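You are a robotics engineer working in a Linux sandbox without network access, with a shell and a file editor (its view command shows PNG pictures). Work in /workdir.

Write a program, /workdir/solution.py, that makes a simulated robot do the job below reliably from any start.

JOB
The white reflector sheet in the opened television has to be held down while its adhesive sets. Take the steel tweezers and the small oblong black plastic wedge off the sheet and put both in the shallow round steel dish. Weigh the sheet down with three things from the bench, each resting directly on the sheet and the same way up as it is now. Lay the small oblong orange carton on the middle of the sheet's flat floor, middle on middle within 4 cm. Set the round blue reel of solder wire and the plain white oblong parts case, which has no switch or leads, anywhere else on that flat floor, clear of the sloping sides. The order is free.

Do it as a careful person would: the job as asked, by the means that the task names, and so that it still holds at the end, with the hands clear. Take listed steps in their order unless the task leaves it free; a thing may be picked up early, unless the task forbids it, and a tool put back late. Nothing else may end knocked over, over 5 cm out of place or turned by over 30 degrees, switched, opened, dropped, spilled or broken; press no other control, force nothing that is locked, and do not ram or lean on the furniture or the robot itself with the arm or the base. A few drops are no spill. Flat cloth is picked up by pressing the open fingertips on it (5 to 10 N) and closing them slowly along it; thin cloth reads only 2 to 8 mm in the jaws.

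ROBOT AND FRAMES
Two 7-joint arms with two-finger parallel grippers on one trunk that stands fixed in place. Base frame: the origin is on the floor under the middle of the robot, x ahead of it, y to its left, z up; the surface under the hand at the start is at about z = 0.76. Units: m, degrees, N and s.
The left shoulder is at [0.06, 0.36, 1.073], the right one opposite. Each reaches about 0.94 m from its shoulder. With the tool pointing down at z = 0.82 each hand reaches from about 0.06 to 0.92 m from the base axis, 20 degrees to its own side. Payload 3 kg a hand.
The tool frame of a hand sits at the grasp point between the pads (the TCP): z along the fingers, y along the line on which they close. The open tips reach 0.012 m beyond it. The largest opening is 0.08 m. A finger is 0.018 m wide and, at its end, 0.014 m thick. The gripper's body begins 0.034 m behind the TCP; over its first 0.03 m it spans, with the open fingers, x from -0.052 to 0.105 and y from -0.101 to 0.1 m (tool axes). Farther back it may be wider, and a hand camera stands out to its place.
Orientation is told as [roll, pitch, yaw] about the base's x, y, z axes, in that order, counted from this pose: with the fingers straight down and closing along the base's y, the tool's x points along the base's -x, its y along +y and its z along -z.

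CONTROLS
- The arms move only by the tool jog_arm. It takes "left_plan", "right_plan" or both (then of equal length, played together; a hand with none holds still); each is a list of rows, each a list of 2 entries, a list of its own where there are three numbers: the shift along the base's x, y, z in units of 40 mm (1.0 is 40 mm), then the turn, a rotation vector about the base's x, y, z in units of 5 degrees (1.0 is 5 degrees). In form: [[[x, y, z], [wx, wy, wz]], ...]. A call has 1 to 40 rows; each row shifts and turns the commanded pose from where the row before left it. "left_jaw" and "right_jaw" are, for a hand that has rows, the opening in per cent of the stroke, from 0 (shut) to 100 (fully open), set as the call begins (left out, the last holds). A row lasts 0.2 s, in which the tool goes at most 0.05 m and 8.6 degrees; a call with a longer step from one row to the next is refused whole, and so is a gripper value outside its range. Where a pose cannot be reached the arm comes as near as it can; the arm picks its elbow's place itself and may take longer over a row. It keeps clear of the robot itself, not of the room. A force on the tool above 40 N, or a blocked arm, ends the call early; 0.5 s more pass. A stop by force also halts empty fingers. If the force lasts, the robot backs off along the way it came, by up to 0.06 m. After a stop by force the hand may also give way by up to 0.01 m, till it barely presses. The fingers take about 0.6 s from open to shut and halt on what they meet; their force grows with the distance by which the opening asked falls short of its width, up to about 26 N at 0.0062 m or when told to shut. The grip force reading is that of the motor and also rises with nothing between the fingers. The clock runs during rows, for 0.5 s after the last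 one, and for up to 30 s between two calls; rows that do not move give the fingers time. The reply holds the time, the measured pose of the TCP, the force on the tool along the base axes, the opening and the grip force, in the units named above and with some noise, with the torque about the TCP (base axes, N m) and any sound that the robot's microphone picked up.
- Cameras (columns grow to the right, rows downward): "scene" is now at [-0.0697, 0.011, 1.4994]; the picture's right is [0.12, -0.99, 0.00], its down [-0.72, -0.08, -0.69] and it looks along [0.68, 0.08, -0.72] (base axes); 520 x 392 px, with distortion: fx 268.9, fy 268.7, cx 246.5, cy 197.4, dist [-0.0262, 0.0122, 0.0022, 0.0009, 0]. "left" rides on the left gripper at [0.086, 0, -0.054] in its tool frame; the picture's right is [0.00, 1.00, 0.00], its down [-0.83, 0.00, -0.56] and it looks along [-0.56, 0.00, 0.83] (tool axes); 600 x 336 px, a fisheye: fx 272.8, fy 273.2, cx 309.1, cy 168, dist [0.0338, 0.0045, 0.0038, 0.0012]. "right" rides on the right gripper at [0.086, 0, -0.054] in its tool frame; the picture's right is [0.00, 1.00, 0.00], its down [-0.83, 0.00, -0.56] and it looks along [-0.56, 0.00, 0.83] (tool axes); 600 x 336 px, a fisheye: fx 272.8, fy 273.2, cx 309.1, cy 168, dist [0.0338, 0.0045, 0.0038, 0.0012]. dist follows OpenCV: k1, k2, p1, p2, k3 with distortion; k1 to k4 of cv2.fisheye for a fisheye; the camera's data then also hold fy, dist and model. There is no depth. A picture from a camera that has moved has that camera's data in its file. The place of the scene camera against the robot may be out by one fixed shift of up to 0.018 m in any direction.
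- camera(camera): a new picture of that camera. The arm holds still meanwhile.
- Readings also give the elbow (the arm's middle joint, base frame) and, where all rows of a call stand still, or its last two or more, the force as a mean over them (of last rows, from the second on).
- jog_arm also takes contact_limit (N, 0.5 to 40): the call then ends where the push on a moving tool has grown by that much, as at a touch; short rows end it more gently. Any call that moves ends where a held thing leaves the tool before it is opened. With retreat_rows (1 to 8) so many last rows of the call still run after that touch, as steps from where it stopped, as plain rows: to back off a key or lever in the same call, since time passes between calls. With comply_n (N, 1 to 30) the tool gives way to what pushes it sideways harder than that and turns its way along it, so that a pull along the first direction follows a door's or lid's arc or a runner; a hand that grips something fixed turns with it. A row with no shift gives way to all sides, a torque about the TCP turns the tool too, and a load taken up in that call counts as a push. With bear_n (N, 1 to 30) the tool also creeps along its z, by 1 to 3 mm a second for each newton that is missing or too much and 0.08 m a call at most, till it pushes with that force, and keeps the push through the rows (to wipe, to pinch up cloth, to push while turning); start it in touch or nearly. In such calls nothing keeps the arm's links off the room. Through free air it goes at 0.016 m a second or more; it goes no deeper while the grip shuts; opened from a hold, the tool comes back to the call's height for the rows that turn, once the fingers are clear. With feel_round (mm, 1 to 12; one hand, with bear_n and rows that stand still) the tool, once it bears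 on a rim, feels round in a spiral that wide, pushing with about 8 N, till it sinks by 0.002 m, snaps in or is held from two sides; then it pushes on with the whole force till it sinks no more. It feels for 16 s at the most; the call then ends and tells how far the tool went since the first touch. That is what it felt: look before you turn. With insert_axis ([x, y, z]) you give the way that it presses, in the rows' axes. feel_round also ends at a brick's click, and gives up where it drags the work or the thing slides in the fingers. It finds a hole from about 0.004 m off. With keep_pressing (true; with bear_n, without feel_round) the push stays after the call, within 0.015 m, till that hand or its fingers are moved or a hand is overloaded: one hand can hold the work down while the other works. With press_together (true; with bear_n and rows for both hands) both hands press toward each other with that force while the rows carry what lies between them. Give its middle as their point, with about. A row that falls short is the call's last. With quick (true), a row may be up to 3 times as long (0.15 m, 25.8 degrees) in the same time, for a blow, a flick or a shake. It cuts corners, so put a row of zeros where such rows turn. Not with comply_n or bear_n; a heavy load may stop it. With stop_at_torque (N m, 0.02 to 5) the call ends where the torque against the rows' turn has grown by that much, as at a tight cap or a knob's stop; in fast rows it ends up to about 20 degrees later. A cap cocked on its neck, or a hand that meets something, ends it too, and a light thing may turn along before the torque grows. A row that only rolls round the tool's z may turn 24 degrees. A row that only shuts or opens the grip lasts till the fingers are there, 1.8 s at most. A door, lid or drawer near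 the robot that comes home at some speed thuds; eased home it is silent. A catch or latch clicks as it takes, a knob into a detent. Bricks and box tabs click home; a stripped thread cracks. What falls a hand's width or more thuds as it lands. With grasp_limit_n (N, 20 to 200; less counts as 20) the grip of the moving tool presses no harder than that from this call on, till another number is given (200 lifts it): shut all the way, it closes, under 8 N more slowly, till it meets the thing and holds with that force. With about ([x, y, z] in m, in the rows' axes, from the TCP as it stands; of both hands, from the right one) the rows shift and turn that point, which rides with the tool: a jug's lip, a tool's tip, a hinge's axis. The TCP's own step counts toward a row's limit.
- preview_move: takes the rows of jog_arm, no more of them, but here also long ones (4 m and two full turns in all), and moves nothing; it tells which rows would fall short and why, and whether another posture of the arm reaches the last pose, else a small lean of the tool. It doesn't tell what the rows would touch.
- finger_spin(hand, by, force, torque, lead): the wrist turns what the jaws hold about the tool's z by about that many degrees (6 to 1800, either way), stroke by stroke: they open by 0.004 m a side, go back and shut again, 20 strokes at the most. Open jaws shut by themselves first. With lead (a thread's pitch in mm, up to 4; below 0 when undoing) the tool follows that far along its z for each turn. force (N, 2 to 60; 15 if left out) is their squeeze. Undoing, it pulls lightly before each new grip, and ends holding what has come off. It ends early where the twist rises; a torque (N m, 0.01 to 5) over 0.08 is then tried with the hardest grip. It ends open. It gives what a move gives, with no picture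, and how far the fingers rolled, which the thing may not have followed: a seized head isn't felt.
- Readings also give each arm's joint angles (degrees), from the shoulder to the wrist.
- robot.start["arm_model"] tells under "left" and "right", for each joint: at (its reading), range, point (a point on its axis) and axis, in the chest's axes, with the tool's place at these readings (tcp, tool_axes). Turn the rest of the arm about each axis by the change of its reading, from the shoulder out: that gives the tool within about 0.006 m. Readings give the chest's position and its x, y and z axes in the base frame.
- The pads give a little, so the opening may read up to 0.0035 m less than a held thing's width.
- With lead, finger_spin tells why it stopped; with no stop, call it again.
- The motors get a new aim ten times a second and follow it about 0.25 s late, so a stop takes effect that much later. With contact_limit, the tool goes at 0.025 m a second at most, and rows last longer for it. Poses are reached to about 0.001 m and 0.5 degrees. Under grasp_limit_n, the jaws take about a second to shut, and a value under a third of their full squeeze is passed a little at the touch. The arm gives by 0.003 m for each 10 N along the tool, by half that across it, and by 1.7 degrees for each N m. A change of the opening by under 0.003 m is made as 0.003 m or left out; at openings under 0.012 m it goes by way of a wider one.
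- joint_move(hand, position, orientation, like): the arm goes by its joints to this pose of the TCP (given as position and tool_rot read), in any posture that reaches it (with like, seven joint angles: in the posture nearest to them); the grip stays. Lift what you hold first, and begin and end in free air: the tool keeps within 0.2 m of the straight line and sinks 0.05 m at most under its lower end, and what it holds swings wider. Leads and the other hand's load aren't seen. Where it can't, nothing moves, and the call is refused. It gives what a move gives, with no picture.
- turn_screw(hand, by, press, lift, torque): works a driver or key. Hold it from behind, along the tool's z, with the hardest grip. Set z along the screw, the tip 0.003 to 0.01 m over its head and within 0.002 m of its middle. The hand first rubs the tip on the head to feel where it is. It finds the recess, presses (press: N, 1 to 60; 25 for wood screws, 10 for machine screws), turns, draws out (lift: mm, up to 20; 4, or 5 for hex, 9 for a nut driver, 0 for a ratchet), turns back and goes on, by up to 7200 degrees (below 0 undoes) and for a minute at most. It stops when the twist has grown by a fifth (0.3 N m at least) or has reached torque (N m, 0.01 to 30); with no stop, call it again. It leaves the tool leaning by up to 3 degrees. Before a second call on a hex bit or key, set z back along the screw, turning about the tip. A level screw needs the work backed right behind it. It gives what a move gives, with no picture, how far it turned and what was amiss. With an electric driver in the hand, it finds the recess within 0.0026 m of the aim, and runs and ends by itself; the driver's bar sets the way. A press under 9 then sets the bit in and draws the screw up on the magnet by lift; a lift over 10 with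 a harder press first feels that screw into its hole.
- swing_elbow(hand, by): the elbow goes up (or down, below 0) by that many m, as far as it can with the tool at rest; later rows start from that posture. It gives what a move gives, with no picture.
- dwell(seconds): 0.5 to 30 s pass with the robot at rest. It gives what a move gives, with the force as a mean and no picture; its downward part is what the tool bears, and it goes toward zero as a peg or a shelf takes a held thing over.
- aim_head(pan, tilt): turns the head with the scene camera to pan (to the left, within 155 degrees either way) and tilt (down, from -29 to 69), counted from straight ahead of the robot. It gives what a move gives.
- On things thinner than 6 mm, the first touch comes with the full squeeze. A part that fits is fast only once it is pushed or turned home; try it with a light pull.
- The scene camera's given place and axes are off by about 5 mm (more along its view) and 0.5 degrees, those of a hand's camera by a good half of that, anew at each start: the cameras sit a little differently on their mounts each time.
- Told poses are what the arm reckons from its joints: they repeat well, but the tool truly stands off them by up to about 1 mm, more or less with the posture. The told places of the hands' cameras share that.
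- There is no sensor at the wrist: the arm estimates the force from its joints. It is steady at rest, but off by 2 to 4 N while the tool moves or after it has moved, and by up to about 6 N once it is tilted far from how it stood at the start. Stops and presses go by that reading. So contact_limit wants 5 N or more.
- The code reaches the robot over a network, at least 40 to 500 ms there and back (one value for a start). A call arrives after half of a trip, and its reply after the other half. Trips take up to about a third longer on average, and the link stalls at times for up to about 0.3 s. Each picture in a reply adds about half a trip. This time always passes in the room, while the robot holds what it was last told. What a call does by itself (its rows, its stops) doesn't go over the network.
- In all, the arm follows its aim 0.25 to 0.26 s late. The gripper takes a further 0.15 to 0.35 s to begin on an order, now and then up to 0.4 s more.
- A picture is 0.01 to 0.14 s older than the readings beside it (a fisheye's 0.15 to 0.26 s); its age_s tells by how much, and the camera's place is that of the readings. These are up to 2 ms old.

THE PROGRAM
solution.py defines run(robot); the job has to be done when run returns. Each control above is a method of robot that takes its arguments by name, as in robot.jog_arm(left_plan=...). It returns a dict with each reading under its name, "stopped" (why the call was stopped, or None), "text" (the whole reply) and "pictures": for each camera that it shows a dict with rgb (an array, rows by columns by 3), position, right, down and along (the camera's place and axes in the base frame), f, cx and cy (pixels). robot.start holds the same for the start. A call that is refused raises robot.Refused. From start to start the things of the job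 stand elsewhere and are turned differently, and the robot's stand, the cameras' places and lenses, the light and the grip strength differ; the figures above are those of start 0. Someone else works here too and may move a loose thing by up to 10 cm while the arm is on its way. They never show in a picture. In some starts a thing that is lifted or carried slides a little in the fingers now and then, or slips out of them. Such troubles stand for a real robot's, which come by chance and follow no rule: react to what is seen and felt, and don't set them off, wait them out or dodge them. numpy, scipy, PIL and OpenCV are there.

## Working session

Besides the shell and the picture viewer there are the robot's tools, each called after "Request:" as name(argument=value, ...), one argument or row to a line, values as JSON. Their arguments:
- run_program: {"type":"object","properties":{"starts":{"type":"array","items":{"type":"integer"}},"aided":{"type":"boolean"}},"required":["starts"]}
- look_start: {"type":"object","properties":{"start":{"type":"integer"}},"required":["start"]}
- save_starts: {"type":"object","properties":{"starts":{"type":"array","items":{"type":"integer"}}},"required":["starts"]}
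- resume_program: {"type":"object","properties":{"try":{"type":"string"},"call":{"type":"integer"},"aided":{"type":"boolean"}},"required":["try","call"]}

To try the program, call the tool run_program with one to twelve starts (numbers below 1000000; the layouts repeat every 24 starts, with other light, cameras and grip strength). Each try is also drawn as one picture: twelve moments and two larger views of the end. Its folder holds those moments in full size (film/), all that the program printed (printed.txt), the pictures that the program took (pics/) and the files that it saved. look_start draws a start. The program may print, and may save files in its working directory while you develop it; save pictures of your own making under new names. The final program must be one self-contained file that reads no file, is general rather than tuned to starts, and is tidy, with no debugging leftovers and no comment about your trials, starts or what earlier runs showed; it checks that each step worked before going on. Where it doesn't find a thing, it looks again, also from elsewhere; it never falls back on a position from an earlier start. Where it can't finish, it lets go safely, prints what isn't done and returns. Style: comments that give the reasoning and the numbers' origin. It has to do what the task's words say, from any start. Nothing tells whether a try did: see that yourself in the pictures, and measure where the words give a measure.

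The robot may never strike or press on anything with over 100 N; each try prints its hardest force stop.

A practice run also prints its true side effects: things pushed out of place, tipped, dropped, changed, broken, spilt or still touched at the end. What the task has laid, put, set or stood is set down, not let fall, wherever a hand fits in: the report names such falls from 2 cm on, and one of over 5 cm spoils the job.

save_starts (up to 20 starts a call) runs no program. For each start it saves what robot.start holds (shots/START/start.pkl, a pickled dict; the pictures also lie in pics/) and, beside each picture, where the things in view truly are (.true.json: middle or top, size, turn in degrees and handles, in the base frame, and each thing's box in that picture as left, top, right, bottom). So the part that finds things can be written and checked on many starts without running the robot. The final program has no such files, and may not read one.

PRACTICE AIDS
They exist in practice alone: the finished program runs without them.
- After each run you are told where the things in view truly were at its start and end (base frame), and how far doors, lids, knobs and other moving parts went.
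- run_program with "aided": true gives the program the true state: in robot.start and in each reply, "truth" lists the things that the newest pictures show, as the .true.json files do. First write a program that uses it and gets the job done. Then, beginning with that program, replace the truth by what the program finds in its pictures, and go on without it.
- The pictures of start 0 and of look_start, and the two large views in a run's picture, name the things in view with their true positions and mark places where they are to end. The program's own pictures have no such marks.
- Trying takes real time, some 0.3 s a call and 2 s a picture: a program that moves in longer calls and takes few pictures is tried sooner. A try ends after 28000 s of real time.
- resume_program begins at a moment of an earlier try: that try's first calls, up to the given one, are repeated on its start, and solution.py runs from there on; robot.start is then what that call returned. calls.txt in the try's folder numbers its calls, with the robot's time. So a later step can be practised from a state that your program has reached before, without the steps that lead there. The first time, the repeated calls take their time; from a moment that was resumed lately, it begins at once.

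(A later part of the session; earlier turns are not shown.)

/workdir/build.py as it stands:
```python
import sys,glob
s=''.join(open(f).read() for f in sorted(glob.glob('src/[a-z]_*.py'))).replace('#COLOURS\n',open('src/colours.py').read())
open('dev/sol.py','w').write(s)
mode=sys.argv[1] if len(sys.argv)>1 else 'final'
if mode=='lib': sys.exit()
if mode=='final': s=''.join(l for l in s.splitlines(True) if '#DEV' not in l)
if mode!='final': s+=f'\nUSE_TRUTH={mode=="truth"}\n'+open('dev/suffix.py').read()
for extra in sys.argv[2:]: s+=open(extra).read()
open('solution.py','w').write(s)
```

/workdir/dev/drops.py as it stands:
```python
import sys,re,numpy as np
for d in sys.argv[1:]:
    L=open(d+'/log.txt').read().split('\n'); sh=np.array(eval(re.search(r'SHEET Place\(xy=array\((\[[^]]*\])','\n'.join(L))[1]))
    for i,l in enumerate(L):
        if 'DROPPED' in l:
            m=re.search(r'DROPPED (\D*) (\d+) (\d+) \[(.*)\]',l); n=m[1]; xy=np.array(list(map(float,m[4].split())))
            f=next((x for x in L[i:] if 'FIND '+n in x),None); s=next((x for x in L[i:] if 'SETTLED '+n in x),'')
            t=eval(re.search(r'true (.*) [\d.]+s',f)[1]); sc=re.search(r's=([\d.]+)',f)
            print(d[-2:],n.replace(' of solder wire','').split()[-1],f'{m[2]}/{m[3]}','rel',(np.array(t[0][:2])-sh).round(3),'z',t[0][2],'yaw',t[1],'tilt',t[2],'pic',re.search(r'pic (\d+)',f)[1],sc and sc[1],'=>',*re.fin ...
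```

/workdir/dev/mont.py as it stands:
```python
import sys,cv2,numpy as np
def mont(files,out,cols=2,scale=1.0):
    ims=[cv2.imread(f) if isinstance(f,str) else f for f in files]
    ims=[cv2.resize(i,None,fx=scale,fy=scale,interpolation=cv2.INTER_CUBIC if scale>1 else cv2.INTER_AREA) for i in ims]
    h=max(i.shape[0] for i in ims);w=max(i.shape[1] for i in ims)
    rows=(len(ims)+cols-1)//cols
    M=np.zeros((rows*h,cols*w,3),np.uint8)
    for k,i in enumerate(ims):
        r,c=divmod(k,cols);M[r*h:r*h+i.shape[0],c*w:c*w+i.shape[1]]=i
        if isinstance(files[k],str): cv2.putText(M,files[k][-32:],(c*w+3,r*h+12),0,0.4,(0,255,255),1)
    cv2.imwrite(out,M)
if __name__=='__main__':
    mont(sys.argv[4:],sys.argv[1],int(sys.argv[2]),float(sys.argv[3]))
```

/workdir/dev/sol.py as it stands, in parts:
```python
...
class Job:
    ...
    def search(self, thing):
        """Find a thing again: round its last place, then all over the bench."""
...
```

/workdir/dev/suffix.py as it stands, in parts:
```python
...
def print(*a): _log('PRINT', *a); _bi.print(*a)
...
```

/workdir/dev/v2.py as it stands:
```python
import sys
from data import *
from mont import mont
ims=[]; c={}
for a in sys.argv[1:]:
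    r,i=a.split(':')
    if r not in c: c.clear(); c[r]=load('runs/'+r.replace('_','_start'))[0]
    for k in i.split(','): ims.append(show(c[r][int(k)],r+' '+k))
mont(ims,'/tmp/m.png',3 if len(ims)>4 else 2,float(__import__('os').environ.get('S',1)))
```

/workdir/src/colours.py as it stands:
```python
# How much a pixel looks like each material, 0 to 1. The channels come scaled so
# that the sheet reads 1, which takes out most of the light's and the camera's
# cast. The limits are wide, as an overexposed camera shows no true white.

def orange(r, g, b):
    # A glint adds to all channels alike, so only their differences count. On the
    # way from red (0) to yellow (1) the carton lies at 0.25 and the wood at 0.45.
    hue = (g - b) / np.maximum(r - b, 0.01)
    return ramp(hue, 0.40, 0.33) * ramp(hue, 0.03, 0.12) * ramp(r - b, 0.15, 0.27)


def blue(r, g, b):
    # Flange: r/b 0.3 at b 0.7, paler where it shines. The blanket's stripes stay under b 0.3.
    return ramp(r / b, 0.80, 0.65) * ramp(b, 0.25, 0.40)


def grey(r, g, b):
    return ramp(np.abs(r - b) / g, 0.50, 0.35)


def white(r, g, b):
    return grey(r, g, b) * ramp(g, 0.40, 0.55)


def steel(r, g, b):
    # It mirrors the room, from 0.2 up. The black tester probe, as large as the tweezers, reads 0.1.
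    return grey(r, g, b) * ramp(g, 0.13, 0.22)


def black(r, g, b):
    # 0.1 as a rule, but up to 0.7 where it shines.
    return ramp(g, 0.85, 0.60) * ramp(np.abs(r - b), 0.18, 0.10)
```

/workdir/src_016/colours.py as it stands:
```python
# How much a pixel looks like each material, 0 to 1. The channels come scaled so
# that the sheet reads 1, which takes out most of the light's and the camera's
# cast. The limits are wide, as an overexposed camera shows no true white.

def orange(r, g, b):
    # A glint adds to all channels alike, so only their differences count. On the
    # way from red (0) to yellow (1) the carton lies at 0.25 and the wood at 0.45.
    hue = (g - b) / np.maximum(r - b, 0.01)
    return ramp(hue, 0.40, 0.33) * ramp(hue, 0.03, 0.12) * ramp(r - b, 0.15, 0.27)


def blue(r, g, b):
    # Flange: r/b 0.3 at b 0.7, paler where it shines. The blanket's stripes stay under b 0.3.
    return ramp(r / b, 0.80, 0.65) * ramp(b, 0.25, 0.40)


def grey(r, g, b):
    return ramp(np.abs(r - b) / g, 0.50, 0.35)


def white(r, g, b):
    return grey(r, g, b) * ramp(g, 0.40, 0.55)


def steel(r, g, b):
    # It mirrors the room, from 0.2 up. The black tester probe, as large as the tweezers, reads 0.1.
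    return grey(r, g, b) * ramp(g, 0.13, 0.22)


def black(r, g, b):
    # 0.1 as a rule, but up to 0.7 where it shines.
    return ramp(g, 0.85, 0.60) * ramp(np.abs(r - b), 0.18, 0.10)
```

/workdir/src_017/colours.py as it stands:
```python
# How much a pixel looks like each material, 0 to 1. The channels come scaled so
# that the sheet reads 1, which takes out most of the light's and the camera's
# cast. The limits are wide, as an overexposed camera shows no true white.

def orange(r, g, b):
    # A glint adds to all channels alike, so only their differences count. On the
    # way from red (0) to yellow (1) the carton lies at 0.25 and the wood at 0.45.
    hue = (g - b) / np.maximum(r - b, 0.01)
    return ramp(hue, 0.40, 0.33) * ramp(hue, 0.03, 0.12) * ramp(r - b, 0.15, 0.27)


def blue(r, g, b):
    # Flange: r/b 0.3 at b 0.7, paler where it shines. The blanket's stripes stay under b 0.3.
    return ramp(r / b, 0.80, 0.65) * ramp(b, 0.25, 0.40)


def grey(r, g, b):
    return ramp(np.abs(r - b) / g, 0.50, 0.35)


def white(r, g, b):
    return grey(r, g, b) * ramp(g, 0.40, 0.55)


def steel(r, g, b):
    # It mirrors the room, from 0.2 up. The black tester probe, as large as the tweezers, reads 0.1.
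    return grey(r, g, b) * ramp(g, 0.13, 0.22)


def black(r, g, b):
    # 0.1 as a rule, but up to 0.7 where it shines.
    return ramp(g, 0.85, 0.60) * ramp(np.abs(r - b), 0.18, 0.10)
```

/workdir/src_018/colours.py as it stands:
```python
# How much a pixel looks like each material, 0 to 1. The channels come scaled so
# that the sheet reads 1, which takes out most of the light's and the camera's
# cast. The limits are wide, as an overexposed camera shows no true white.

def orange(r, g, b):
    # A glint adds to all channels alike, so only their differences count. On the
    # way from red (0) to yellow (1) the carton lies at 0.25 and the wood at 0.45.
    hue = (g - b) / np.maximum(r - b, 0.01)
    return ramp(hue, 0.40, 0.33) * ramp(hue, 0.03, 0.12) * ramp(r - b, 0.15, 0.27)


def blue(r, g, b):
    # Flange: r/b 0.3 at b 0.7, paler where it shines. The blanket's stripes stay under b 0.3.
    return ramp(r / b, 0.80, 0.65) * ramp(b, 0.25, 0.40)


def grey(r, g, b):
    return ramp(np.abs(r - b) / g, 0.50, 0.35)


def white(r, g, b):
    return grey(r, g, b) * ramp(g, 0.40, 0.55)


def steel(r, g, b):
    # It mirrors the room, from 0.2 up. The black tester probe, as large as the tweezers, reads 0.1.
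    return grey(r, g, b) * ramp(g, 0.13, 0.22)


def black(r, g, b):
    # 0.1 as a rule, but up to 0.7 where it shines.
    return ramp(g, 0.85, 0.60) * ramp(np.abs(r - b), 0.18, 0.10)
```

Request:
run_program(
  starts=[48,49,50,51,57],
  aided=true,
)

```text
start 48: the program ran to its end; ended at 995 s after 548 calls; force stops 0; side effects: solder reel tipped; solder reel was dropped, not set down; reel of solder wire was let fall 5 cm into its place; picture: runs/019_start48/film.png
truly, at the start (base frame, m): steel tweezers middle [0.389, 0.192, 0.773], turned -4.0 degrees; steel screw dish middle [0.456, -0.195, 0.774], turned 179.0 degrees; black plastic wedge middle [0.398, 0.081, 0.777], turned -94.0 degrees; orange carton middle [0.908, 0.144, 0.775], turned -81.0 degrees; backlight pan of the television top [0.395, 0.3, 0.773], turned -90.0 degrees; white parts case middle [0.325, -0.223, 0.777], turned 136.0 degrees; reel of solder wire middle [0.468, -0.344, 0.773], turned -35.0 degrees; black lead of the LED tester middle [0.591, 0.279, 0.764]; red lead of the LED tester middle [0.581, 0.294, 0.764]; heart pattern blanket middle [0.585, 0.193, 0.761], its own corners [[0.21, 0.683, 0.761], [0.21, -0.265, 0.761], [0.96, -0.265, 0.761], [0.96, 0.532, 0.761]], 100% lying open; black probe of the LED tester middle [0.58, -0.173, 0.766], turned -98.0 degrees; red probe of the LED tester middle [0.55, -0.173, 0.766], turned -98.0 degrees; black stand foot of the television middle [0.664, 0.429, 0.768], turned -164.0 degrees; white reflector sheet middle [0.401, 0.299, 0.782], its own corners [[0.201, 0.648, 0.809], [0.201, -0.048, 0.809], [0.602, -0.048, 0.808], [0.602, 0.648, 0.808]], 100% lying open; opened television middle [0.4, 0.298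, 0.788], turned -90.0 degrees; sprung leg of the steel tweezers middle [0.388, 0.192, 0.776], turned to 3.4 degrees (shut 0.0, open 4.0)
truly, at the end (base frame, m): steel tweezers middle [0.463, -0.174, 0.781], turned 62.0 degrees; steel screw dish middle [0.458, -0.196, 0.774], turned 177.0 degrees; black plastic wedge middle [0.44, -0.193, 0.77], turned -111.0 degrees; orange carton middle [0.39, 0.296, 0.785], turned -90.0 degrees; backlight pan of the television top [0.395, 0.3, 0.773], turned -90.0 degrees; white parts case middle [0.391, 0.477, 0.786], turned 90.0 degrees; reel of solder wire middle [0.393, -0.078, 0.789], turned -5.0 degrees; red lead of the multimeter middle [0.389, 0.689, 0.758]; black lead of the multimeter middle [0.349, 0.688, 0.746]; white diffuser plate middle [0.585, -0.595, 0.761], turned 0.0 degrees; LED strip tester middle [0.682, 0.633, 0.78], turned -92.0 degrees; red rocker switch of the LED tester middle [0.704, 0.597, 0.779], turned to -12.0 degrees (shut -12.0, open 12.0); range dial of the multimeter middle [0.691, 0.83, 0.809], turned to -0.0 degrees (shut -180.0, open 180.0); black stand foot of the television middle [0.664, 0.429, 0.768], turned -164.0 degrees; white reflector sheet middle [0.402, 0.298, 0.782], its own corners [[0.202, 0.647, 0.808], [0.202, -0.049, 0.808], [0.602, -0.049, 0.809], [0.603, 0.647, 0.809]], 100% lying open; opened television middle [0.4, 0.298, 0.788], turned -90.0 degrees
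truly, parts that move: sprung leg of the steel tweezers turns from 0 (shut) to 4 (open) degrees: 3.4 at the start, 1.3 to 3.6 on the way, 3.4 at the end; red rocker switch of the LED tester turns from -12 (shut) to 12 (open) degrees: -12 at the start, -12 to -12 on the way, -12 at the end; range dial of the multimeter turns from -180 (shut) to 180 (open) degrees: -0 at the start, -0 to -0 on the way, -0 at the end; top drawer of the chest slides from 0 (shut) to 380 (open) mm: 0 at the start, 0 to 0 on the way, 0 at the end
Note: the black wedge slipped out of the fingers.
Note: the steel tweezers slipped out of the fingers.
Note: the fingers did not shut on the steel tweezers.
Note: the white parts case slipped out of the fingers.
Note: the orange carton slipped out of the fingers.
Note: the reel of solder wire slipped out of the fingers.
Note: the fingers did not shut on the reel of solder wire.
Note: the fingers did not shut on the reel of solder wire.
Note: the fingers did not shut on the reel of solder wire.
Note: the fingers did not shut on the reel of solder wire.
Done: tweezers and wedge are in the dish; carton, reel and case rest on the sheet.

start 49: the program ran to its end; ended at 604 s after 297 calls; force stops 0; side effects: none; picture: runs/019_start49/film.png
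truly, at the start (base frame, m): steel tweezers middle [0.389, 0.242, 0.773], turned -4.0 degrees; steel screw dish middle [0.454, -0.153, 0.774], turned -90.0 degrees; black plastic wedge middle [0.398, 0.13, 0.777], turned -90.0 degrees; orange carton middle [0.716, 0.336, 0.775], turned -51.0 degrees; backlight pan of the television top [0.395, 0.35, 0.773], turned -90.0 degrees; white parts case middle [0.272, -0.138, 0.777], turned -48.0 degrees; reel of solder wire middle [0.39, -0.262, 0.773], turned -88.0 degrees; red probe of the LED tester middle [0.55, -0.123, 0.766], turned -98.0 degrees; black probe of the LED tester middle [0.58, -0.123, 0.766], turned -98.0 degrees; black lead of the LED tester middle [0.591, 0.329, 0.764]; red lead of the LED tester middle [0.581, 0.344, 0.764]; heart pattern blanket middle [0.585, 0.243, 0.761], its own corners [[0.21, 0.733, 0.761], [0.21, -0.215, 0.761], [0.96, -0.215, 0.761], [0.96, 0.582, 0.761]], 100% lying open; white reflector sheet middle [0.401, 0.349, 0.782], its own corners [[0.201, 0.698, 0.809], [0.201, 0.002, 0.809], [0.602, 0.002, 0.808], [0.602, 0.698, 0.808]], 100% lying open; opened television middle [0.4, 0.348, 0.788], turned -90.0 degrees; black stand foot of the television middle [0.664, 0.479, 0.768], turned -164.0 degrees; sprung leg of the steel tweezers middle [0.388, 0.242, 0.776], turned to 3.4 degrees (shut 0.0, open 4.0)
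truly, at the end (base frame, m): steel tweezers middle [0.458, -0.179, 0.781], turned -100.0 degrees; steel screw dish middle [0.454, -0.154, 0.774], turned -90.0 degrees; black plastic wedge middle [0.444, -0.146, 0.77], turned 81.0 degrees; orange carton middle [0.391, 0.352, 0.785], turned -90.0 degrees; backlight pan of the television top [0.395, 0.35, 0.773], turned -90.0 degrees; white parts case middle [0.391, 0.531, 0.786], turned -90.0 degrees; reel of solder wire middle [0.39, 0.138, 0.785], turned -56.0 degrees; red lead of the multimeter middle [0.389, 0.739, 0.758]; white diffuser plate middle [0.585, -0.545, 0.761], turned 0.0 degrees; black lead of the multimeter middle [0.349, 0.738, 0.746]; white reflector sheet middle [0.401, 0.35, 0.782], its own corners [[0.201, 0.7, 0.808], [0.2, 0.004, 0.809], [0.601, 0.003, 0.808], [0.602, 0.699, 0.808]], 100% lying open; opened television middle [0.4, 0.348, 0.788], turned -90.0 degrees; LED strip tester middle [0.682, 0.683, 0.78], turned -92.0 degrees; black stand foot of the television middle [0.664, 0.479, 0.768], turned -164.0 degrees; red lead of the LED tester middle [0.581, 0.344, 0.764]
truly, parts that move: sprung leg of the steel tweezers turns from 0 (shut) to 4 (open) degrees: 3.4 at the start, 3.1 to 3.6 on the way, 3.4 at the end; red rocker switch of the LED tester turns from -12 (shut) to 12 (open) degrees: -12 at the start, -12 to -12 on the way, -12 at the end; top drawer of the chest slides from 0 (shut) to 380 (open) mm: 0 at the start, 0 to 0 on the way, 0 at the end
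Note: the black wedge slipped out of the fingers.
Note: the steel tweezers slipped out of the fingers.
Note: the white parts case slipped out of the fingers.
Note: the orange carton slipped out of the fingers.
Note: the reel of solder wire slipped out of the fingers.
Done: tweezers and wedge are in the dish; carton, reel and case rest on the sheet.

start 50: the program ran to its end; ended at 496 s after 261 calls; force stops 0; side effects: none; picture: runs/019_start50/film.png
truly, at the start (base frame, m): steel tweezers middle [0.389, 0.142, 0.773], turned -4.0 degrees; steel screw dish middle [0.26, -0.295, 0.774], turned 178.0 degrees; black plastic wedge middle [0.398, 0.03, 0.777], turned -83.0 degrees; orange carton middle [0.702, -0.032, 0.775], turned 165.0 degrees; backlight pan of the television top [0.395, 0.25, 0.773], turned -90.0 degrees; white parts case middle [0.457, -0.289, 0.777], turned -169.0 degrees; reel of solder wire middle [0.414, -0.403, 0.773], turned 22.0 degrees; black lead of the LED tester middle [0.591, 0.229, 0.764]; heart pattern blanket middle [0.585, 0.143, 0.761], its own corners [[0.21, 0.633, 0.761], [0.21, -0.315, 0.761], [0.96, -0.315, 0.761], [0.96, 0.482, 0.761]], 100% lying open; red lead of the LED tester middle [0.581, 0.244, 0.764]; red probe of the LED tester middle [0.55, -0.222, 0.766], turned -98.0 degrees; black probe of the LED tester middle [0.58, -0.222, 0.766], turned -98.0 degrees; white diffuser plate middle [0.585, -0.645, 0.761], turned 0.0 degrees; white reflector sheet middle [0.401, 0.249, 0.782], its own corners [[0.201, 0.598, 0.809], [0.201, -0.098, 0.809], [0.602, -0.098, 0.808], [0.602, 0.598, 0.808]], 100% lying open; black stand foot of the television middle [0.664, 0.379, 0.768], turned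 -164.0 degrees; opened television middle [0.4, 0.248, 0.788], turned -90.0 degrees
truly, at the end (base frame, m): steel tweezers middle [0.257, -0.318, 0.781], turned -80.0 degrees; steel screw dish middle [0.259, -0.293, 0.774], turned 178.0 degrees; black plastic wedge middle [0.272, -0.295, 0.77], turned -90.0 degrees; orange carton middle [0.393, 0.254, 0.785], turned 90.0 degrees; backlight pan of the television top [0.395, 0.25, 0.773], turned -90.0 degrees; white parts case middle [0.392, 0.434, 0.786], turned -89.0 degrees; reel of solder wire middle [0.39, 0.042, 0.785], turned 72.0 degrees; red lead of the multimeter middle [0.389, 0.639, 0.758]; black lead of the multimeter middle [0.349, 0.638, 0.746]; white diffuser plate middle [0.585, -0.645, 0.761], turned 0.0 degrees; LED strip tester middle [0.682, 0.583, 0.78], turned -92.0 degrees; range dial of the multimeter middle [0.691, 0.78, 0.809], turned to -0.0 degrees (shut -180.0, open 180.0)
truly, parts that move: range dial of the multimeter turns from -180 (shut) to 180 (open) degrees: -0 at the start, -0 to -0 on the way, -0 at the end; red rocker switch of the LED tester turns from -12 (shut) to 12 (open) degrees: -12 at the start, -12 to -12 on the way, -12 at the end; sprung leg of the steel tweezers turns from 0 (shut) to 4 (open) degrees: 3.4 at the start, 3.4 to 3.5 on the way, 3.4 at the end; top drawer of the chest slides from 0 (shut) to 380 (open) mm: 0 at the start, 0 to 0 on the way, 0 at the end
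Note: the black wedge slipped out of the fingers.
Note: the steel tweezers slipped out of the fingers.
Note: the white parts case slipped out of the fingers.
Note: the orange carton slipped out of the fingers.
Note: the reel of solder wire slipped out of the fingers.
Done: tweezers and wedge are in the dish; carton, reel and case rest on the sheet.

start 51: the program ran to its end; ended at 552 s after 302 calls; force stops 0; side effects: solder reel was dropped, not set down; reel of solder wire was let fall 6 cm into its place; picture: runs/019_start51/film.png
truly, at the start (base frame, m): steel tweezers middle [0.389, -0.108, 0.773], turned -4.0 degrees; steel screw dish middle [0.677, -0.509, 0.774], turned 80.0 degrees; black plastic wedge middle [0.397, -0.22, 0.777], turned -87.0 degrees; orange carton middle [0.92, -0.193, 0.775], turned -144.0 degrees; backlight pan of the television top [0.395, 0.0, 0.773], turned -90.0 degrees; white parts case middle [0.316, -0.527, 0.777], turned -83.0 degrees; reel of solder wire middle [0.527, -0.608, 0.773], turned -39.0 degrees; white reflector sheet middle [0.401, -0.001, 0.782], its own corners [[0.201, 0.348, 0.809], [0.201, -0.348, 0.809], [0.602, -0.348, 0.808], [0.602, 0.348, 0.808]], 100% lying open; opened television middle [0.4, -0.002, 0.788], turned -90.0 degrees; sprung leg of the steel tweezers middle [0.388, -0.108, 0.776], turned to 3.4 degrees (shut 0.0, open 4.0); red lead of the LED tester middle [0.581, -0.006, 0.764]; heart pattern blanket middle [0.585, -0.107, 0.761], its own corners [[0.21, 0.383, 0.761], [0.21, -0.565, 0.761], [0.96, -0.565, 0.761], [0.96, 0.232, 0.761]], 100% lying open; black lead of the LED tester middle [0.591, -0.021, 0.764]; red probe of the LED tester middle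 [0.55, -0.472, 0.766], turned -98.0 degrees; black stand foot of the television middle [0.664, 0.129, 0.768], turned -164.0 degrees; black probe of the LED tester middle [0.58, -0.472, 0.766], turned -98.0 degrees
truly, at the end (base frame, m): steel tweezers middle [0.684, -0.489, 0.781], turned 67.0 degrees; steel screw dish middle [0.674, -0.509, 0.774], turned 80.0 degrees; black plastic wedge middle [0.663, -0.508, 0.771], turned -110.0 degrees; orange carton middle [0.394, -0.004, 0.785], turned -90.0 degrees; backlight pan of the television top [0.395, 0.0, 0.773], turned -90.0 degrees; white parts case middle [0.393, 0.178, 0.786], turned -89.0 degrees; reel of solder wire middle [0.396, -0.212, 0.785], turned -49.0 degrees; red probe of the LED tester middle [0.55, -0.473, 0.766], turned -98.0 degrees; black probe of the LED tester middle [0.579, -0.472, 0.766], turned -98.0 degrees; red probe of the multimeter middle [0.372, 0.404, 0.764], turned 0.0 degrees; range dial of the multimeter middle [0.691, 0.53, 0.809], turned to -0.0 degrees (shut -180.0, open 180.0); grey stand base cover middle [0.485, 0.606, 0.68], turned -90.0 degrees; red lead of the multimeter middle [0.389, 0.39, 0.758]; television speaker middle [0.409, 0.696, 0.689], turned -63.0 degrees; yellow wire cap middle [0.636, 0.484, 0.763], turned -90.0 degrees; sprung leg of the steel tweezers middle [0.684, -0.49, 0.784], turned to 3.4 degrees (shut 0.0, open 4.0)
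truly, parts that move: sprung leg of the steel tweezers turns from 0 (shut) to 4 (open) degrees: 3.4 at the start, 0.5 to 3.6 on the way, 3.4 at the end; range dial of the multimeter turns from -180 (shut) to 180 (open) degrees: -0 at the start, -0 to -0 on the way, -0 at the end; red rocker switch of the LED tester turns from -12 (shut) to 12 (open) degrees: -12 at the start, -12 to -12 on the way, -12 at the end; top drawer of the chest slides from 0 (shut) to 380 (open) mm: 0 at the start, 0 to 0 on the way, 0 at the end
Note: the black wedge slipped out of the fingers.
Note: the steel tweezers slipped out of the fingers.
Note: the steel tweezers slipped out of the fingers.
Note: the white parts case slipped out of the fingers.
Note: the orange carton slipped out of the fingers.
Note: the reel of solder wire slipped out of the fingers.
Note: the reel of solder wire slipped out of the fingers.
Done: tweezers and wedge are in the dish; carton, reel and case rest on the sheet.

start 57: the program ran to its end; ended at 478 s after 268 calls; force stops 0; side effects: orange carton was dropped, not set down; orange carton was let fall 6 cm into its place; picture: runs/019_start57/film.png
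truly, at the start (base frame, m): steel tweezers middle [0.439, 0.242, 0.773], turned -4.0 degrees; steel screw dish middle [0.452, -0.17, 0.774], turned -129.0 degrees; black plastic wedge middle [0.447, 0.131, 0.777], turned -88.0 degrees; orange carton middle [0.909, 0.193, 0.775], turned -76.0 degrees; backlight pan of the television top [0.445, 0.35, 0.773], turned -90.0 degrees; white parts case middle [0.283, -0.164, 0.777], turned 64.0 degrees; reel of solder wire middle [0.37, -0.298, 0.773], turned -94.0 degrees; red probe of the LED tester middle [0.6, -0.123, 0.766], turned -98.0 degrees; sprung leg of the steel tweezers middle [0.438, 0.242, 0.776], turned to 3.4 degrees (shut 0.0, open 4.0); black probe of the LED tester middle [0.63, -0.123, 0.766], turned -98.0 degrees; white reflector sheet middle [0.451, 0.349, 0.782], its own corners [[0.251, 0.698, 0.809], [0.251, 0.002, 0.809], [0.652, 0.002, 0.808], [0.652, 0.698, 0.808]], 100% lying open; opened television middle [0.45, 0.348, 0.788], turned -90.0 degrees; heart pattern blanket middle [0.635, 0.243, 0.761], its own corners [[0.26, 0.733, 0.761], [0.26, -0.215, 0.761], [1.01, -0.215, 0.761], [1.01, 0.582, 0.761]], 100% lying open; black lead of the LED tester middle [0.641, 0.329, 0.764]; red lead of the LED tester middle [0.631, 0.344, 0.764]; black stand foot of the television middle [0.714, 0.479, 0.768], turned -164.0 degrees
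truly, at the end (base frame, m): steel tweezers middle [0.448, -0.188, 0.781], turned -90.0 degrees; steel screw dish middle [0.454, -0.165, 0.774], turned -127.0 degrees; black plastic wedge middle [0.439, -0.166, 0.771], turned -93.0 degrees; orange carton middle [0.444, 0.346, 0.785], turned -90.0 degrees; backlight pan of the television top [0.445, 0.35, 0.773], turned -90.0 degrees; white parts case middle [0.444, 0.525, 0.786], turned 91.0 degrees; reel of solder wire middle [0.445, 0.135, 0.785], turned -75.0 degrees; red lead of the multimeter middle [0.439, 0.739, 0.758]; black lead of the multimeter middle [0.399, 0.738, 0.746]; white diffuser plate middle [0.635, -0.545, 0.761], turned 0.0 degrees; white reflector sheet middle [0.452, 0.349, 0.782], its own corners [[0.252, 0.698, 0.808], [0.252, 0.002, 0.808], [0.653, 0.002, 0.809], [0.653, 0.698, 0.809]], 100% lying open; opened television middle [0.45, 0.348, 0.788], turned -90.0 degrees; LED strip tester middle [0.732, 0.683, 0.78], turned -92.0 degrees; black stand foot of the television middle [0.714, 0.479, 0.768], turned -164.0 degrees
truly, parts that move: sprung leg of the steel tweezers turns from 0 (shut) to 4 (open) degrees: 3.4 at the start, 3.3 to 3.4 on the way, 3.4 at the end; red rocker switch of the LED tester turns from -12 (shut) to 12 (open) degrees: -12 at the start, -12 to -12 on the way, -12 at the end; top drawer of the chest slides from 0 (shut) to 380 (open) mm: 0 at the start, 0 to 0 on the way, 0 at the end; second drawer of the chest slides from 0 (shut) to 380 (open) mm: 0 at the start, 0 to 0 on the way, 0 at the end
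Note: the black wedge slipped out of the fingers.
Note: the steel tweezers slipped out of the fingers.
Note: the white parts case slipped out of the fingers.
Note: the orange carton slipped out of the fingers.
Note: the reel of solder wire slipped out of the fingers.
Done: tweezers and wedge are in the dish; carton, reel and case rest on the sheet.
```

```bash
cd /workdir && python3 build.py log && python3 dev/drops.py runs/019*
```

```text
48 wedge 0/12 rel [ 0.005 -0.241] z 0.777 yaw -94.0 tilt 1 pic 8 0.54 => True 95 0
48 tweezers 7/17 rel [ 0.064 -0.28 ] z 0.775 yaw -1.0 tilt 3 pic 15 0.80 => True 106 13
48 case 20/27 rel [-0.011  0.047] z 0.786 yaw 100.0 tilt 1 pic 24 0.73 => True 76 0
48 carton 9/17 rel [ 0.113 -0.067] z 0.789 yaw -93.0 tilt 9 pic 33 0.70 => True 102 0
48 reel 9/17 rel [ 0.019 -0.378] z 0.788 yaw -3.0 tilt 90 pic 39 None => False 568 90
49 wedge 5/12 rel [ 0.038 -0.386] z 0.766 yaw 87.0 tilt 180 pic 8 None => True 212 180
49 tweezers 8/17 rel [ 0.03  -0.273] z 0.774 yaw -18.0 tilt 1 pic 27 0.50 => True 128 13
49 case 20/26 rel [-0.018  0.052] z 0.786 yaw -82.0 tilt 1 pic 35 0.61 => True 76 0
49 carton 7/13 rel [ 0.099 -0.005] z 0.79 yaw -71.0 tilt 11 pic 41 0.72 => True 71 0
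49 reel 13/16 rel [-0.006 -0.261] z 0.785 yaw -55.0 tilt 1 pic 47 0.82 => True 68 0
50 wedge 8/14 rel [-0.08  -0.433] z 0.766 yaw -87.0 tilt 0 pic 8 0.44 => True 110 0
50 tweezers 2/18 rel [-0.026 -0.167] z 0.773 yaw -16.0 tilt 1 pic 16 0.70 => True 93 13
50 case 4/27 rel [ 0.049 -0.422] z 0.777 yaw -156.0 tilt 0 pic 23 0.86 => True 87 0
50 carton 0/16 rel [ 0.29  -0.273] z 0.775 yaw 161.0 tilt 0 pic 29 0.72 => True 82 0
50 reel 2/17 rel [ 0.011 -0.593] z 0.773 yaw 27.0 tilt 0 pic 35 0.81 => True 73 0
51 wedge 4/16 rel [ 0.098 -0.267] z 0.777 yaw -103.0 tilt 91 pic 8 None => True 107 90
51 tweezers 14/19 rel [ 0.234 -0.415] z 0.763 yaw 56.0 tilt 0 pic 17 0.89 => True 110 13
51 case 17/27 rel [-0.024 -0.024] z 0.786 yaw -93.0 tilt 0 pic 27 0.68 => True 90 0
51 carton 4/18 rel [ 0.296 -0.147] z 0.775 yaw -128.0 tilt 0 pic 36 0.81 => True 97 0
51 reel 13/16 rel [ 0.012 -0.256] z 0.785 yaw -80.0 tilt 0 pic 45 0.80 => True 94 0
57 wedge 0/12 rel [-0.    -0.239] z 0.777 yaw -88.0 tilt 90 pic 8 0.45 => True 95 90
57 tweezers 11/17 rel [ 0.01  -0.417] z 0.763 yaw -63.0 tilt 0 pic 16 0.72 => True 91 13
57 case 23/27 rel [-0.019  0.126] z 0.786 yaw 88.0 tilt 0 pic 23 0.71 => True 76 0
57 carton 13/16 rel [ 0.027 -0.011] z 0.785 yaw -88.0 tilt 1 pic 32 0.68 => True 95 0
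57 reel 1/17 rel [-0.071 -0.606] z 0.773 yaw -90.0 tilt 0 pic 38 0.75 => True 70 0
```

```bash
cd /workdir && cat > dev/slips.py <<'EOF'
import sys,re
for d in sys.argv[1:]:
    L=open(d+'/log.txt').read().split('\n'); th=''
    for i,l in enumerate(L):
        m=re.search(r' PICK \w+ (.*\w)',l)
        if m: th=m[1].replace(' of solder wire','').split()[-1]
        if 'left the tool' in l and not any('DROPPED' in x for x in L[i:i+3]):
            m=re.search(r'jog (\w+) (\d+) (\{.*\}) (\[.*?\]) .* w ([\d.-]+) .*row (\d+)',l); w2=re.search(r' w ([\d.-]+)',L[i+1])
            if m: print(d[5:],l.split()[0],th,'rows',m[6]+'/'+m[2],m[3],m[4],'w',m[5],'->',w2 and w2[1])
EOF
python3 dev/slips.py runs/01[2368]* runs/019* runs/017*; awk '/DROPPED reel/{f=1} f' runs/019_start51/log.txt | grep -v "FIND\|EDGE\|->" | cut -c1-150 | sed -n 10,32p
```

```text
013_start51 312.2 reel rows 7/16 {} [0.4749, -0.453, 0.8594] w 0.0 -> None
013_start52 781.7 reel rows 4/4 {} [0.4966, -0.2687, 0.8589] w 0.0 -> None
013_start56 431.3 wedge rows 10/14 {} [0.4062, 0.0167, 0.8604] w 0.0 -> None
013_start56 973.5 reel rows 4/4 {} [0.4002, -0.2807, 0.8583] w 0.0439 -> None
013_start58 230.3 reel rows 10/10 {'contact_limit': 5} [0.3915, 0.5624, 0.7926] w 0.0396 -> None
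016_start60 168.4 carton rows 14/17 {} [0.4441, 0.2405, 0.8603] w 0.0101 -> 0.0
018_start70 151.2 case rows 4/4 {} [0.2493, -0.1934, 0.8592] w 0.0241 -> 0.0
019_start48 198.9 tweezers rows 2/5 {'right_jaw': 0.0} [0.4562, 0.0185, 0.7898] w 0.0 -> 0.0198
019_start51 215.7 tweezers rows 2/4 {} [0.6305, -0.4178, 0.8108] w 0.0 -> 0.0
019_start51 475.2 reel rows 4/4 {} [0.5257, -0.6091, 0.8599] w 0.0125 -> 0.0
017_start66 383.7 reel rows 4/4 {} [0.4859, -0.354, 0.8597] w 0.0425 -> 0.0
017_start67 295.4 carton rows 4/4 {} [0.7205, 0.0149, 0.8592] w 0.0133 -> 0.0
 518.0   jog right 4 {'right_jaw': 100.0} [0.4102, -0.2571, 0.8249] [-0.1, 22.0, 74.6] F [0.7, 0.4, 1.8] w 0.0796 q [-19, 10, 38, 151, -38, 41, -22]  
 519.3   jog right 2 {} [0.4101, -0.2571, 0.8248] [-0.1, 21.9, 74.7] F [0.7, 0.2, 1.7] w 0.0796 q [-19, 10, 38, 151, -38, 41, -22]  
 521.7   jog right 4 {'right_jaw': 100.0} [0.4104, -0.2566, 0.8246] [0.2, 22.1, 59.7] F [0.0, 0.4, 0.6] w 0.0796 q [-19, 11, 38, 149, -30, 44, -14]  
 521.7 PICK right reel of solder wire 
 523.7   jog right 6 {'contact_limit': 10} [0.4111, -0.2567, 0.8006] [0.2, 22.1, 59.8] F [2.6, -0.8, 1.7] w 0.0796 q [-17, 16, 35, 148, -36, 42, -10] 
 526.2   jog right 8 {'contact_limit': 7} [0.4106, -0.2569, 0.7942] [0.2, 22.1, 59.8] F [2.6, 0.2, 1.8] w 0.0796 q [-17, 17, 34, 148, -38, 42, -9]  
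 528.4   jog right 5 {'right_jaw': 0.0} [0.4106, -0.2567, 0.7945] [0.1, 22.1, 59.8] F [2.5, 0.4, 1.8] w 0.0526 q [-17, 17, 34, 148, -38, 42, -9]  
 530.1   jog right 4 {} [0.4097, -0.2571, 0.8594] [0.2, 22.1, 59.8] F [0.3, 0.6, -0.7] w 0.0526 q [-19, 3, 40, 150, -22, 47, -22]  
 530.1 PUT right reel of solder wire 
 530.1 CARRY right reel of solder wire  
 532.9   jog right 8 {} [0.3946, -0.2107, 0.8594] [0.1, 21.9, 90.0] F [1.7, 0.0, 0.9] w 0.0526 q [-15, 1, 44, 154, -30, 41, -35]  
 534.2   jog right 2 {} [0.395, -0.211, 0.8453] [0.1, 21.9, 89.9] F [0.7, -0.3, 1.3] w 0.0526 q [-15, 4, 43, 153, -35, 40, -31]  
 537.0   jog right 10 {'contact_limit': 10} [0.3951, -0.2112, 0.8006] [0.1, 21.9, 89.9] F [1.3, 0.9, 1.8] w 0.0526 q [-14, 16, 40, 150, -50, 40, -19] 
 540.0   jog right 10 {'contact_limit': 5} [0.3958, -0.2114, 0.7944] [0.1, 21.9, 89.9] F [1.0, -0.9, 0.7] w 0.0526 q [-14, 17, 38, 150, -52, 40, -18] 
 541.2   jog right 2 {} [0.3952, -0.2113, 0.795] [0.2, 21.9, 89.9] F [0.7, -0.4, 0.5] w 0.0526 q [-14, 17, 39, 150, -52, 40, -18]  
 543.5   jog right 5 {'right_jaw': 96.2} [0.3952, -0.2114, 0.795] [0.1, 21.9, 89.9] F [0.7, -0.4, 1.6] w 0.0774 q [-14, 17, 39, 150, -52, 40, -18]  
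 544.9   jog right 3 {} [0.3951, -0.2114, 0.86] [0.2, 21.8, 89.9] F [0.9, 0.0, 0.1] w 0.0774 q [-17, 0, 46, 154, -30, 41, -35]  
 544.9 CONFIRM right reel of solder wire
 546.5   jog right 4 {'right_jaw': 100.0} [0.3945, -0.2109, 0.8797] [0.0, 0.1, 89.8] F [0.9, 0.4, 1.2] w 0.0774 q [-9, -10, 36, 162, 12, 26, -74]  
 547.8   jog right 2 {} [0.3945, -0.2111, 0.8796] [0.1, 0.2, 89.7] F [0.8, 0.4, 1.2] w 0.0774 q [-9, -9, 36, 162, 12, 26, -74]  
 547.8 SETTLED reel of solder wire True 94 [0.396, -0.212, 0.785] 0
 547.8 WITHDRAW
 552.2   jog right 15 {} [0.4268, -0.6179, 1.0798] [0.3, 0.0, -20.0] F [1.4, 3.0, 1.3] w 0.0774 q [-52, -18, 16, 136, 6, 62, -20]  
```

```bash
cd /workdir && python3 dev/v2.py 019_48:38,39,40,41,42,43 && awk '/DROPPED reel/{f=1} f' runs/019_start48/log.txt | grep "FIND\|PRINT\|jaw': 0" | cut -c1-190 | head -30
```

```text
 449.5 PRINT Note: the reel of solder wire slipped out of the fingers.
 453.7 FIND reel of solder wire pic 39 r 0.2 none true ([0.415, -0.081, 0.788], -3.0, 90) 0.5s
 458.9 FIND reel of solder wire pic 40 r 0.2 none true ([0.415, -0.081, 0.788], -3.0, 90) 0.5s
 465.6 FIND reel of solder wire pic 41 r 0.2 none true ([0.415, -0.08, 0.788], -3.0, 90) 0.5s
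 476.2 FIND reel of solder wire pic 42 r 0.2 none true ([0.415, -0.08, 0.788], -3.0, 90) 0.5s
 480.8 FIND reel of solder wire pic 43 r 0.4 none true ([0.415, -0.08, 0.788], -3.0, 90) 0.7s
 485.5 FIND reel of solder wire pic 44 r 0.4 none true ([0.415, -0.08, 0.788], -3.0, 90) 0.5s
 493.8 FIND reel of solder wire pic 45 r 0.4 none true ([0.415, -0.08, 0.788], -3.0, 90) 0.7s
 498.6 FIND reel of solder wire pic 46 r 0.4 none true ([0.415, -0.08, 0.788], -3.0, 90) 0.4s
 503.8 FIND reel of solder wire pic 47 r 0.4 [ 0.4146 -0.0893] 0 s=0.45 lean=45 z=0.798 err=[ -0.4 -18.5] true ([0.415, -0.08, 0.788], -3.0, 90) 0.6s
 509.9 FIND reel of solder wire pic 48 r 0.4 none true ([0.415, -0.08, 0.788], -3.0, 90) 0.5s
 514.2 FIND reel of solder wire pic 49 r 0.4 none true ([0.415, -0.08, 0.788], -3.0, 90) 0.8s
 519.1 FIND reel of solder wire pic 50 r 0.4 none true ([0.415, -0.08, 0.788], -3.0, 90) 0.7s
 529.3 FIND reel of solder wire pic 51 r 0.4 none true ([0.415, -0.08, 0.788], -3.0, 90) 0.4s
 534.8 FIND reel of solder wire pic 52 r 0.4 none true ([0.415, -0.08, 0.788], -3.0, 90) 0.4s
 539.2 FIND reel of solder wire pic 53 r 0.4 none true ([0.415, -0.08, 0.788], -3.0, 90) 0.5s
 547.8 FIND reel of solder wire pic 54 r 0.13 none true ([0.415, -0.08, 0.788], -3.0, 90) 0.6s
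 553.5 FIND reel of solder wire pic 55 r 0.2 none true ([0.415, -0.08, 0.788], -3.0, 90) 0.5s
 558.6 FIND reel of solder wire pic 56 r 0.2 none true ([0.415, -0.08, 0.788], -3.0, 90) 0.5s
 565.3 FIND reel of solder wire pic 57 r 0.2 none true ([0.415, -0.08, 0.788], -3.0, 90) 0.6s
 575.9 FIND reel of solder wire pic 58 r 0.2 none true ([0.415, -0.08, 0.788], -3.0, 90) 0.5s
 580.9 FIND reel of solder wire pic 59 r 0.4 none true ([0.415, -0.08, 0.788], -3.0, 90) 0.7s
 585.7 FIND reel of solder wire pic 60 r 0.4 none true ([0.415, -0.08, 0.788], -3.0, 90) 0.4s
 594.0 FIND reel of solder wire pic 61 r 0.4 none true ([0.415, -0.08, 0.788], -3.0, 90) 0.8s
 598.8 FIND reel of solder wire pic 62 r 0.4 none true ([0.415, -0.08, 0.788], -3.0, 90) 0.5s
 604.2 FIND reel of solder wire pic 63 r 0.4 [ 0.4152 -0.0898] 0 s=0.48 lean=45 z=0.798 err=[  0.2 -19. ] true ([0.415, -0.08, 0.788], -3.0, 90) 0.7s
 608.8 FIND reel of solder wire pic 64 r 0.4 none true ([0.415, -0.08, 0.788], -3.0, 90) 0.5s
 613.1 FIND reel of solder wire pic 65 r 0.4 none true ([0.415, -0.08, 0.788], -3.0, 90) 0.8s
 617.9 FIND reel of solder wire pic 66 r 0.4 none true ([0.415, -0.08, 0.788], -3.0, 90) 0.7s
 628.2 FIND reel of solder wire pic 67 r 0.4 none true ([0.415, -0.08, 0.788], -3.0, 90) 0.5s
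```

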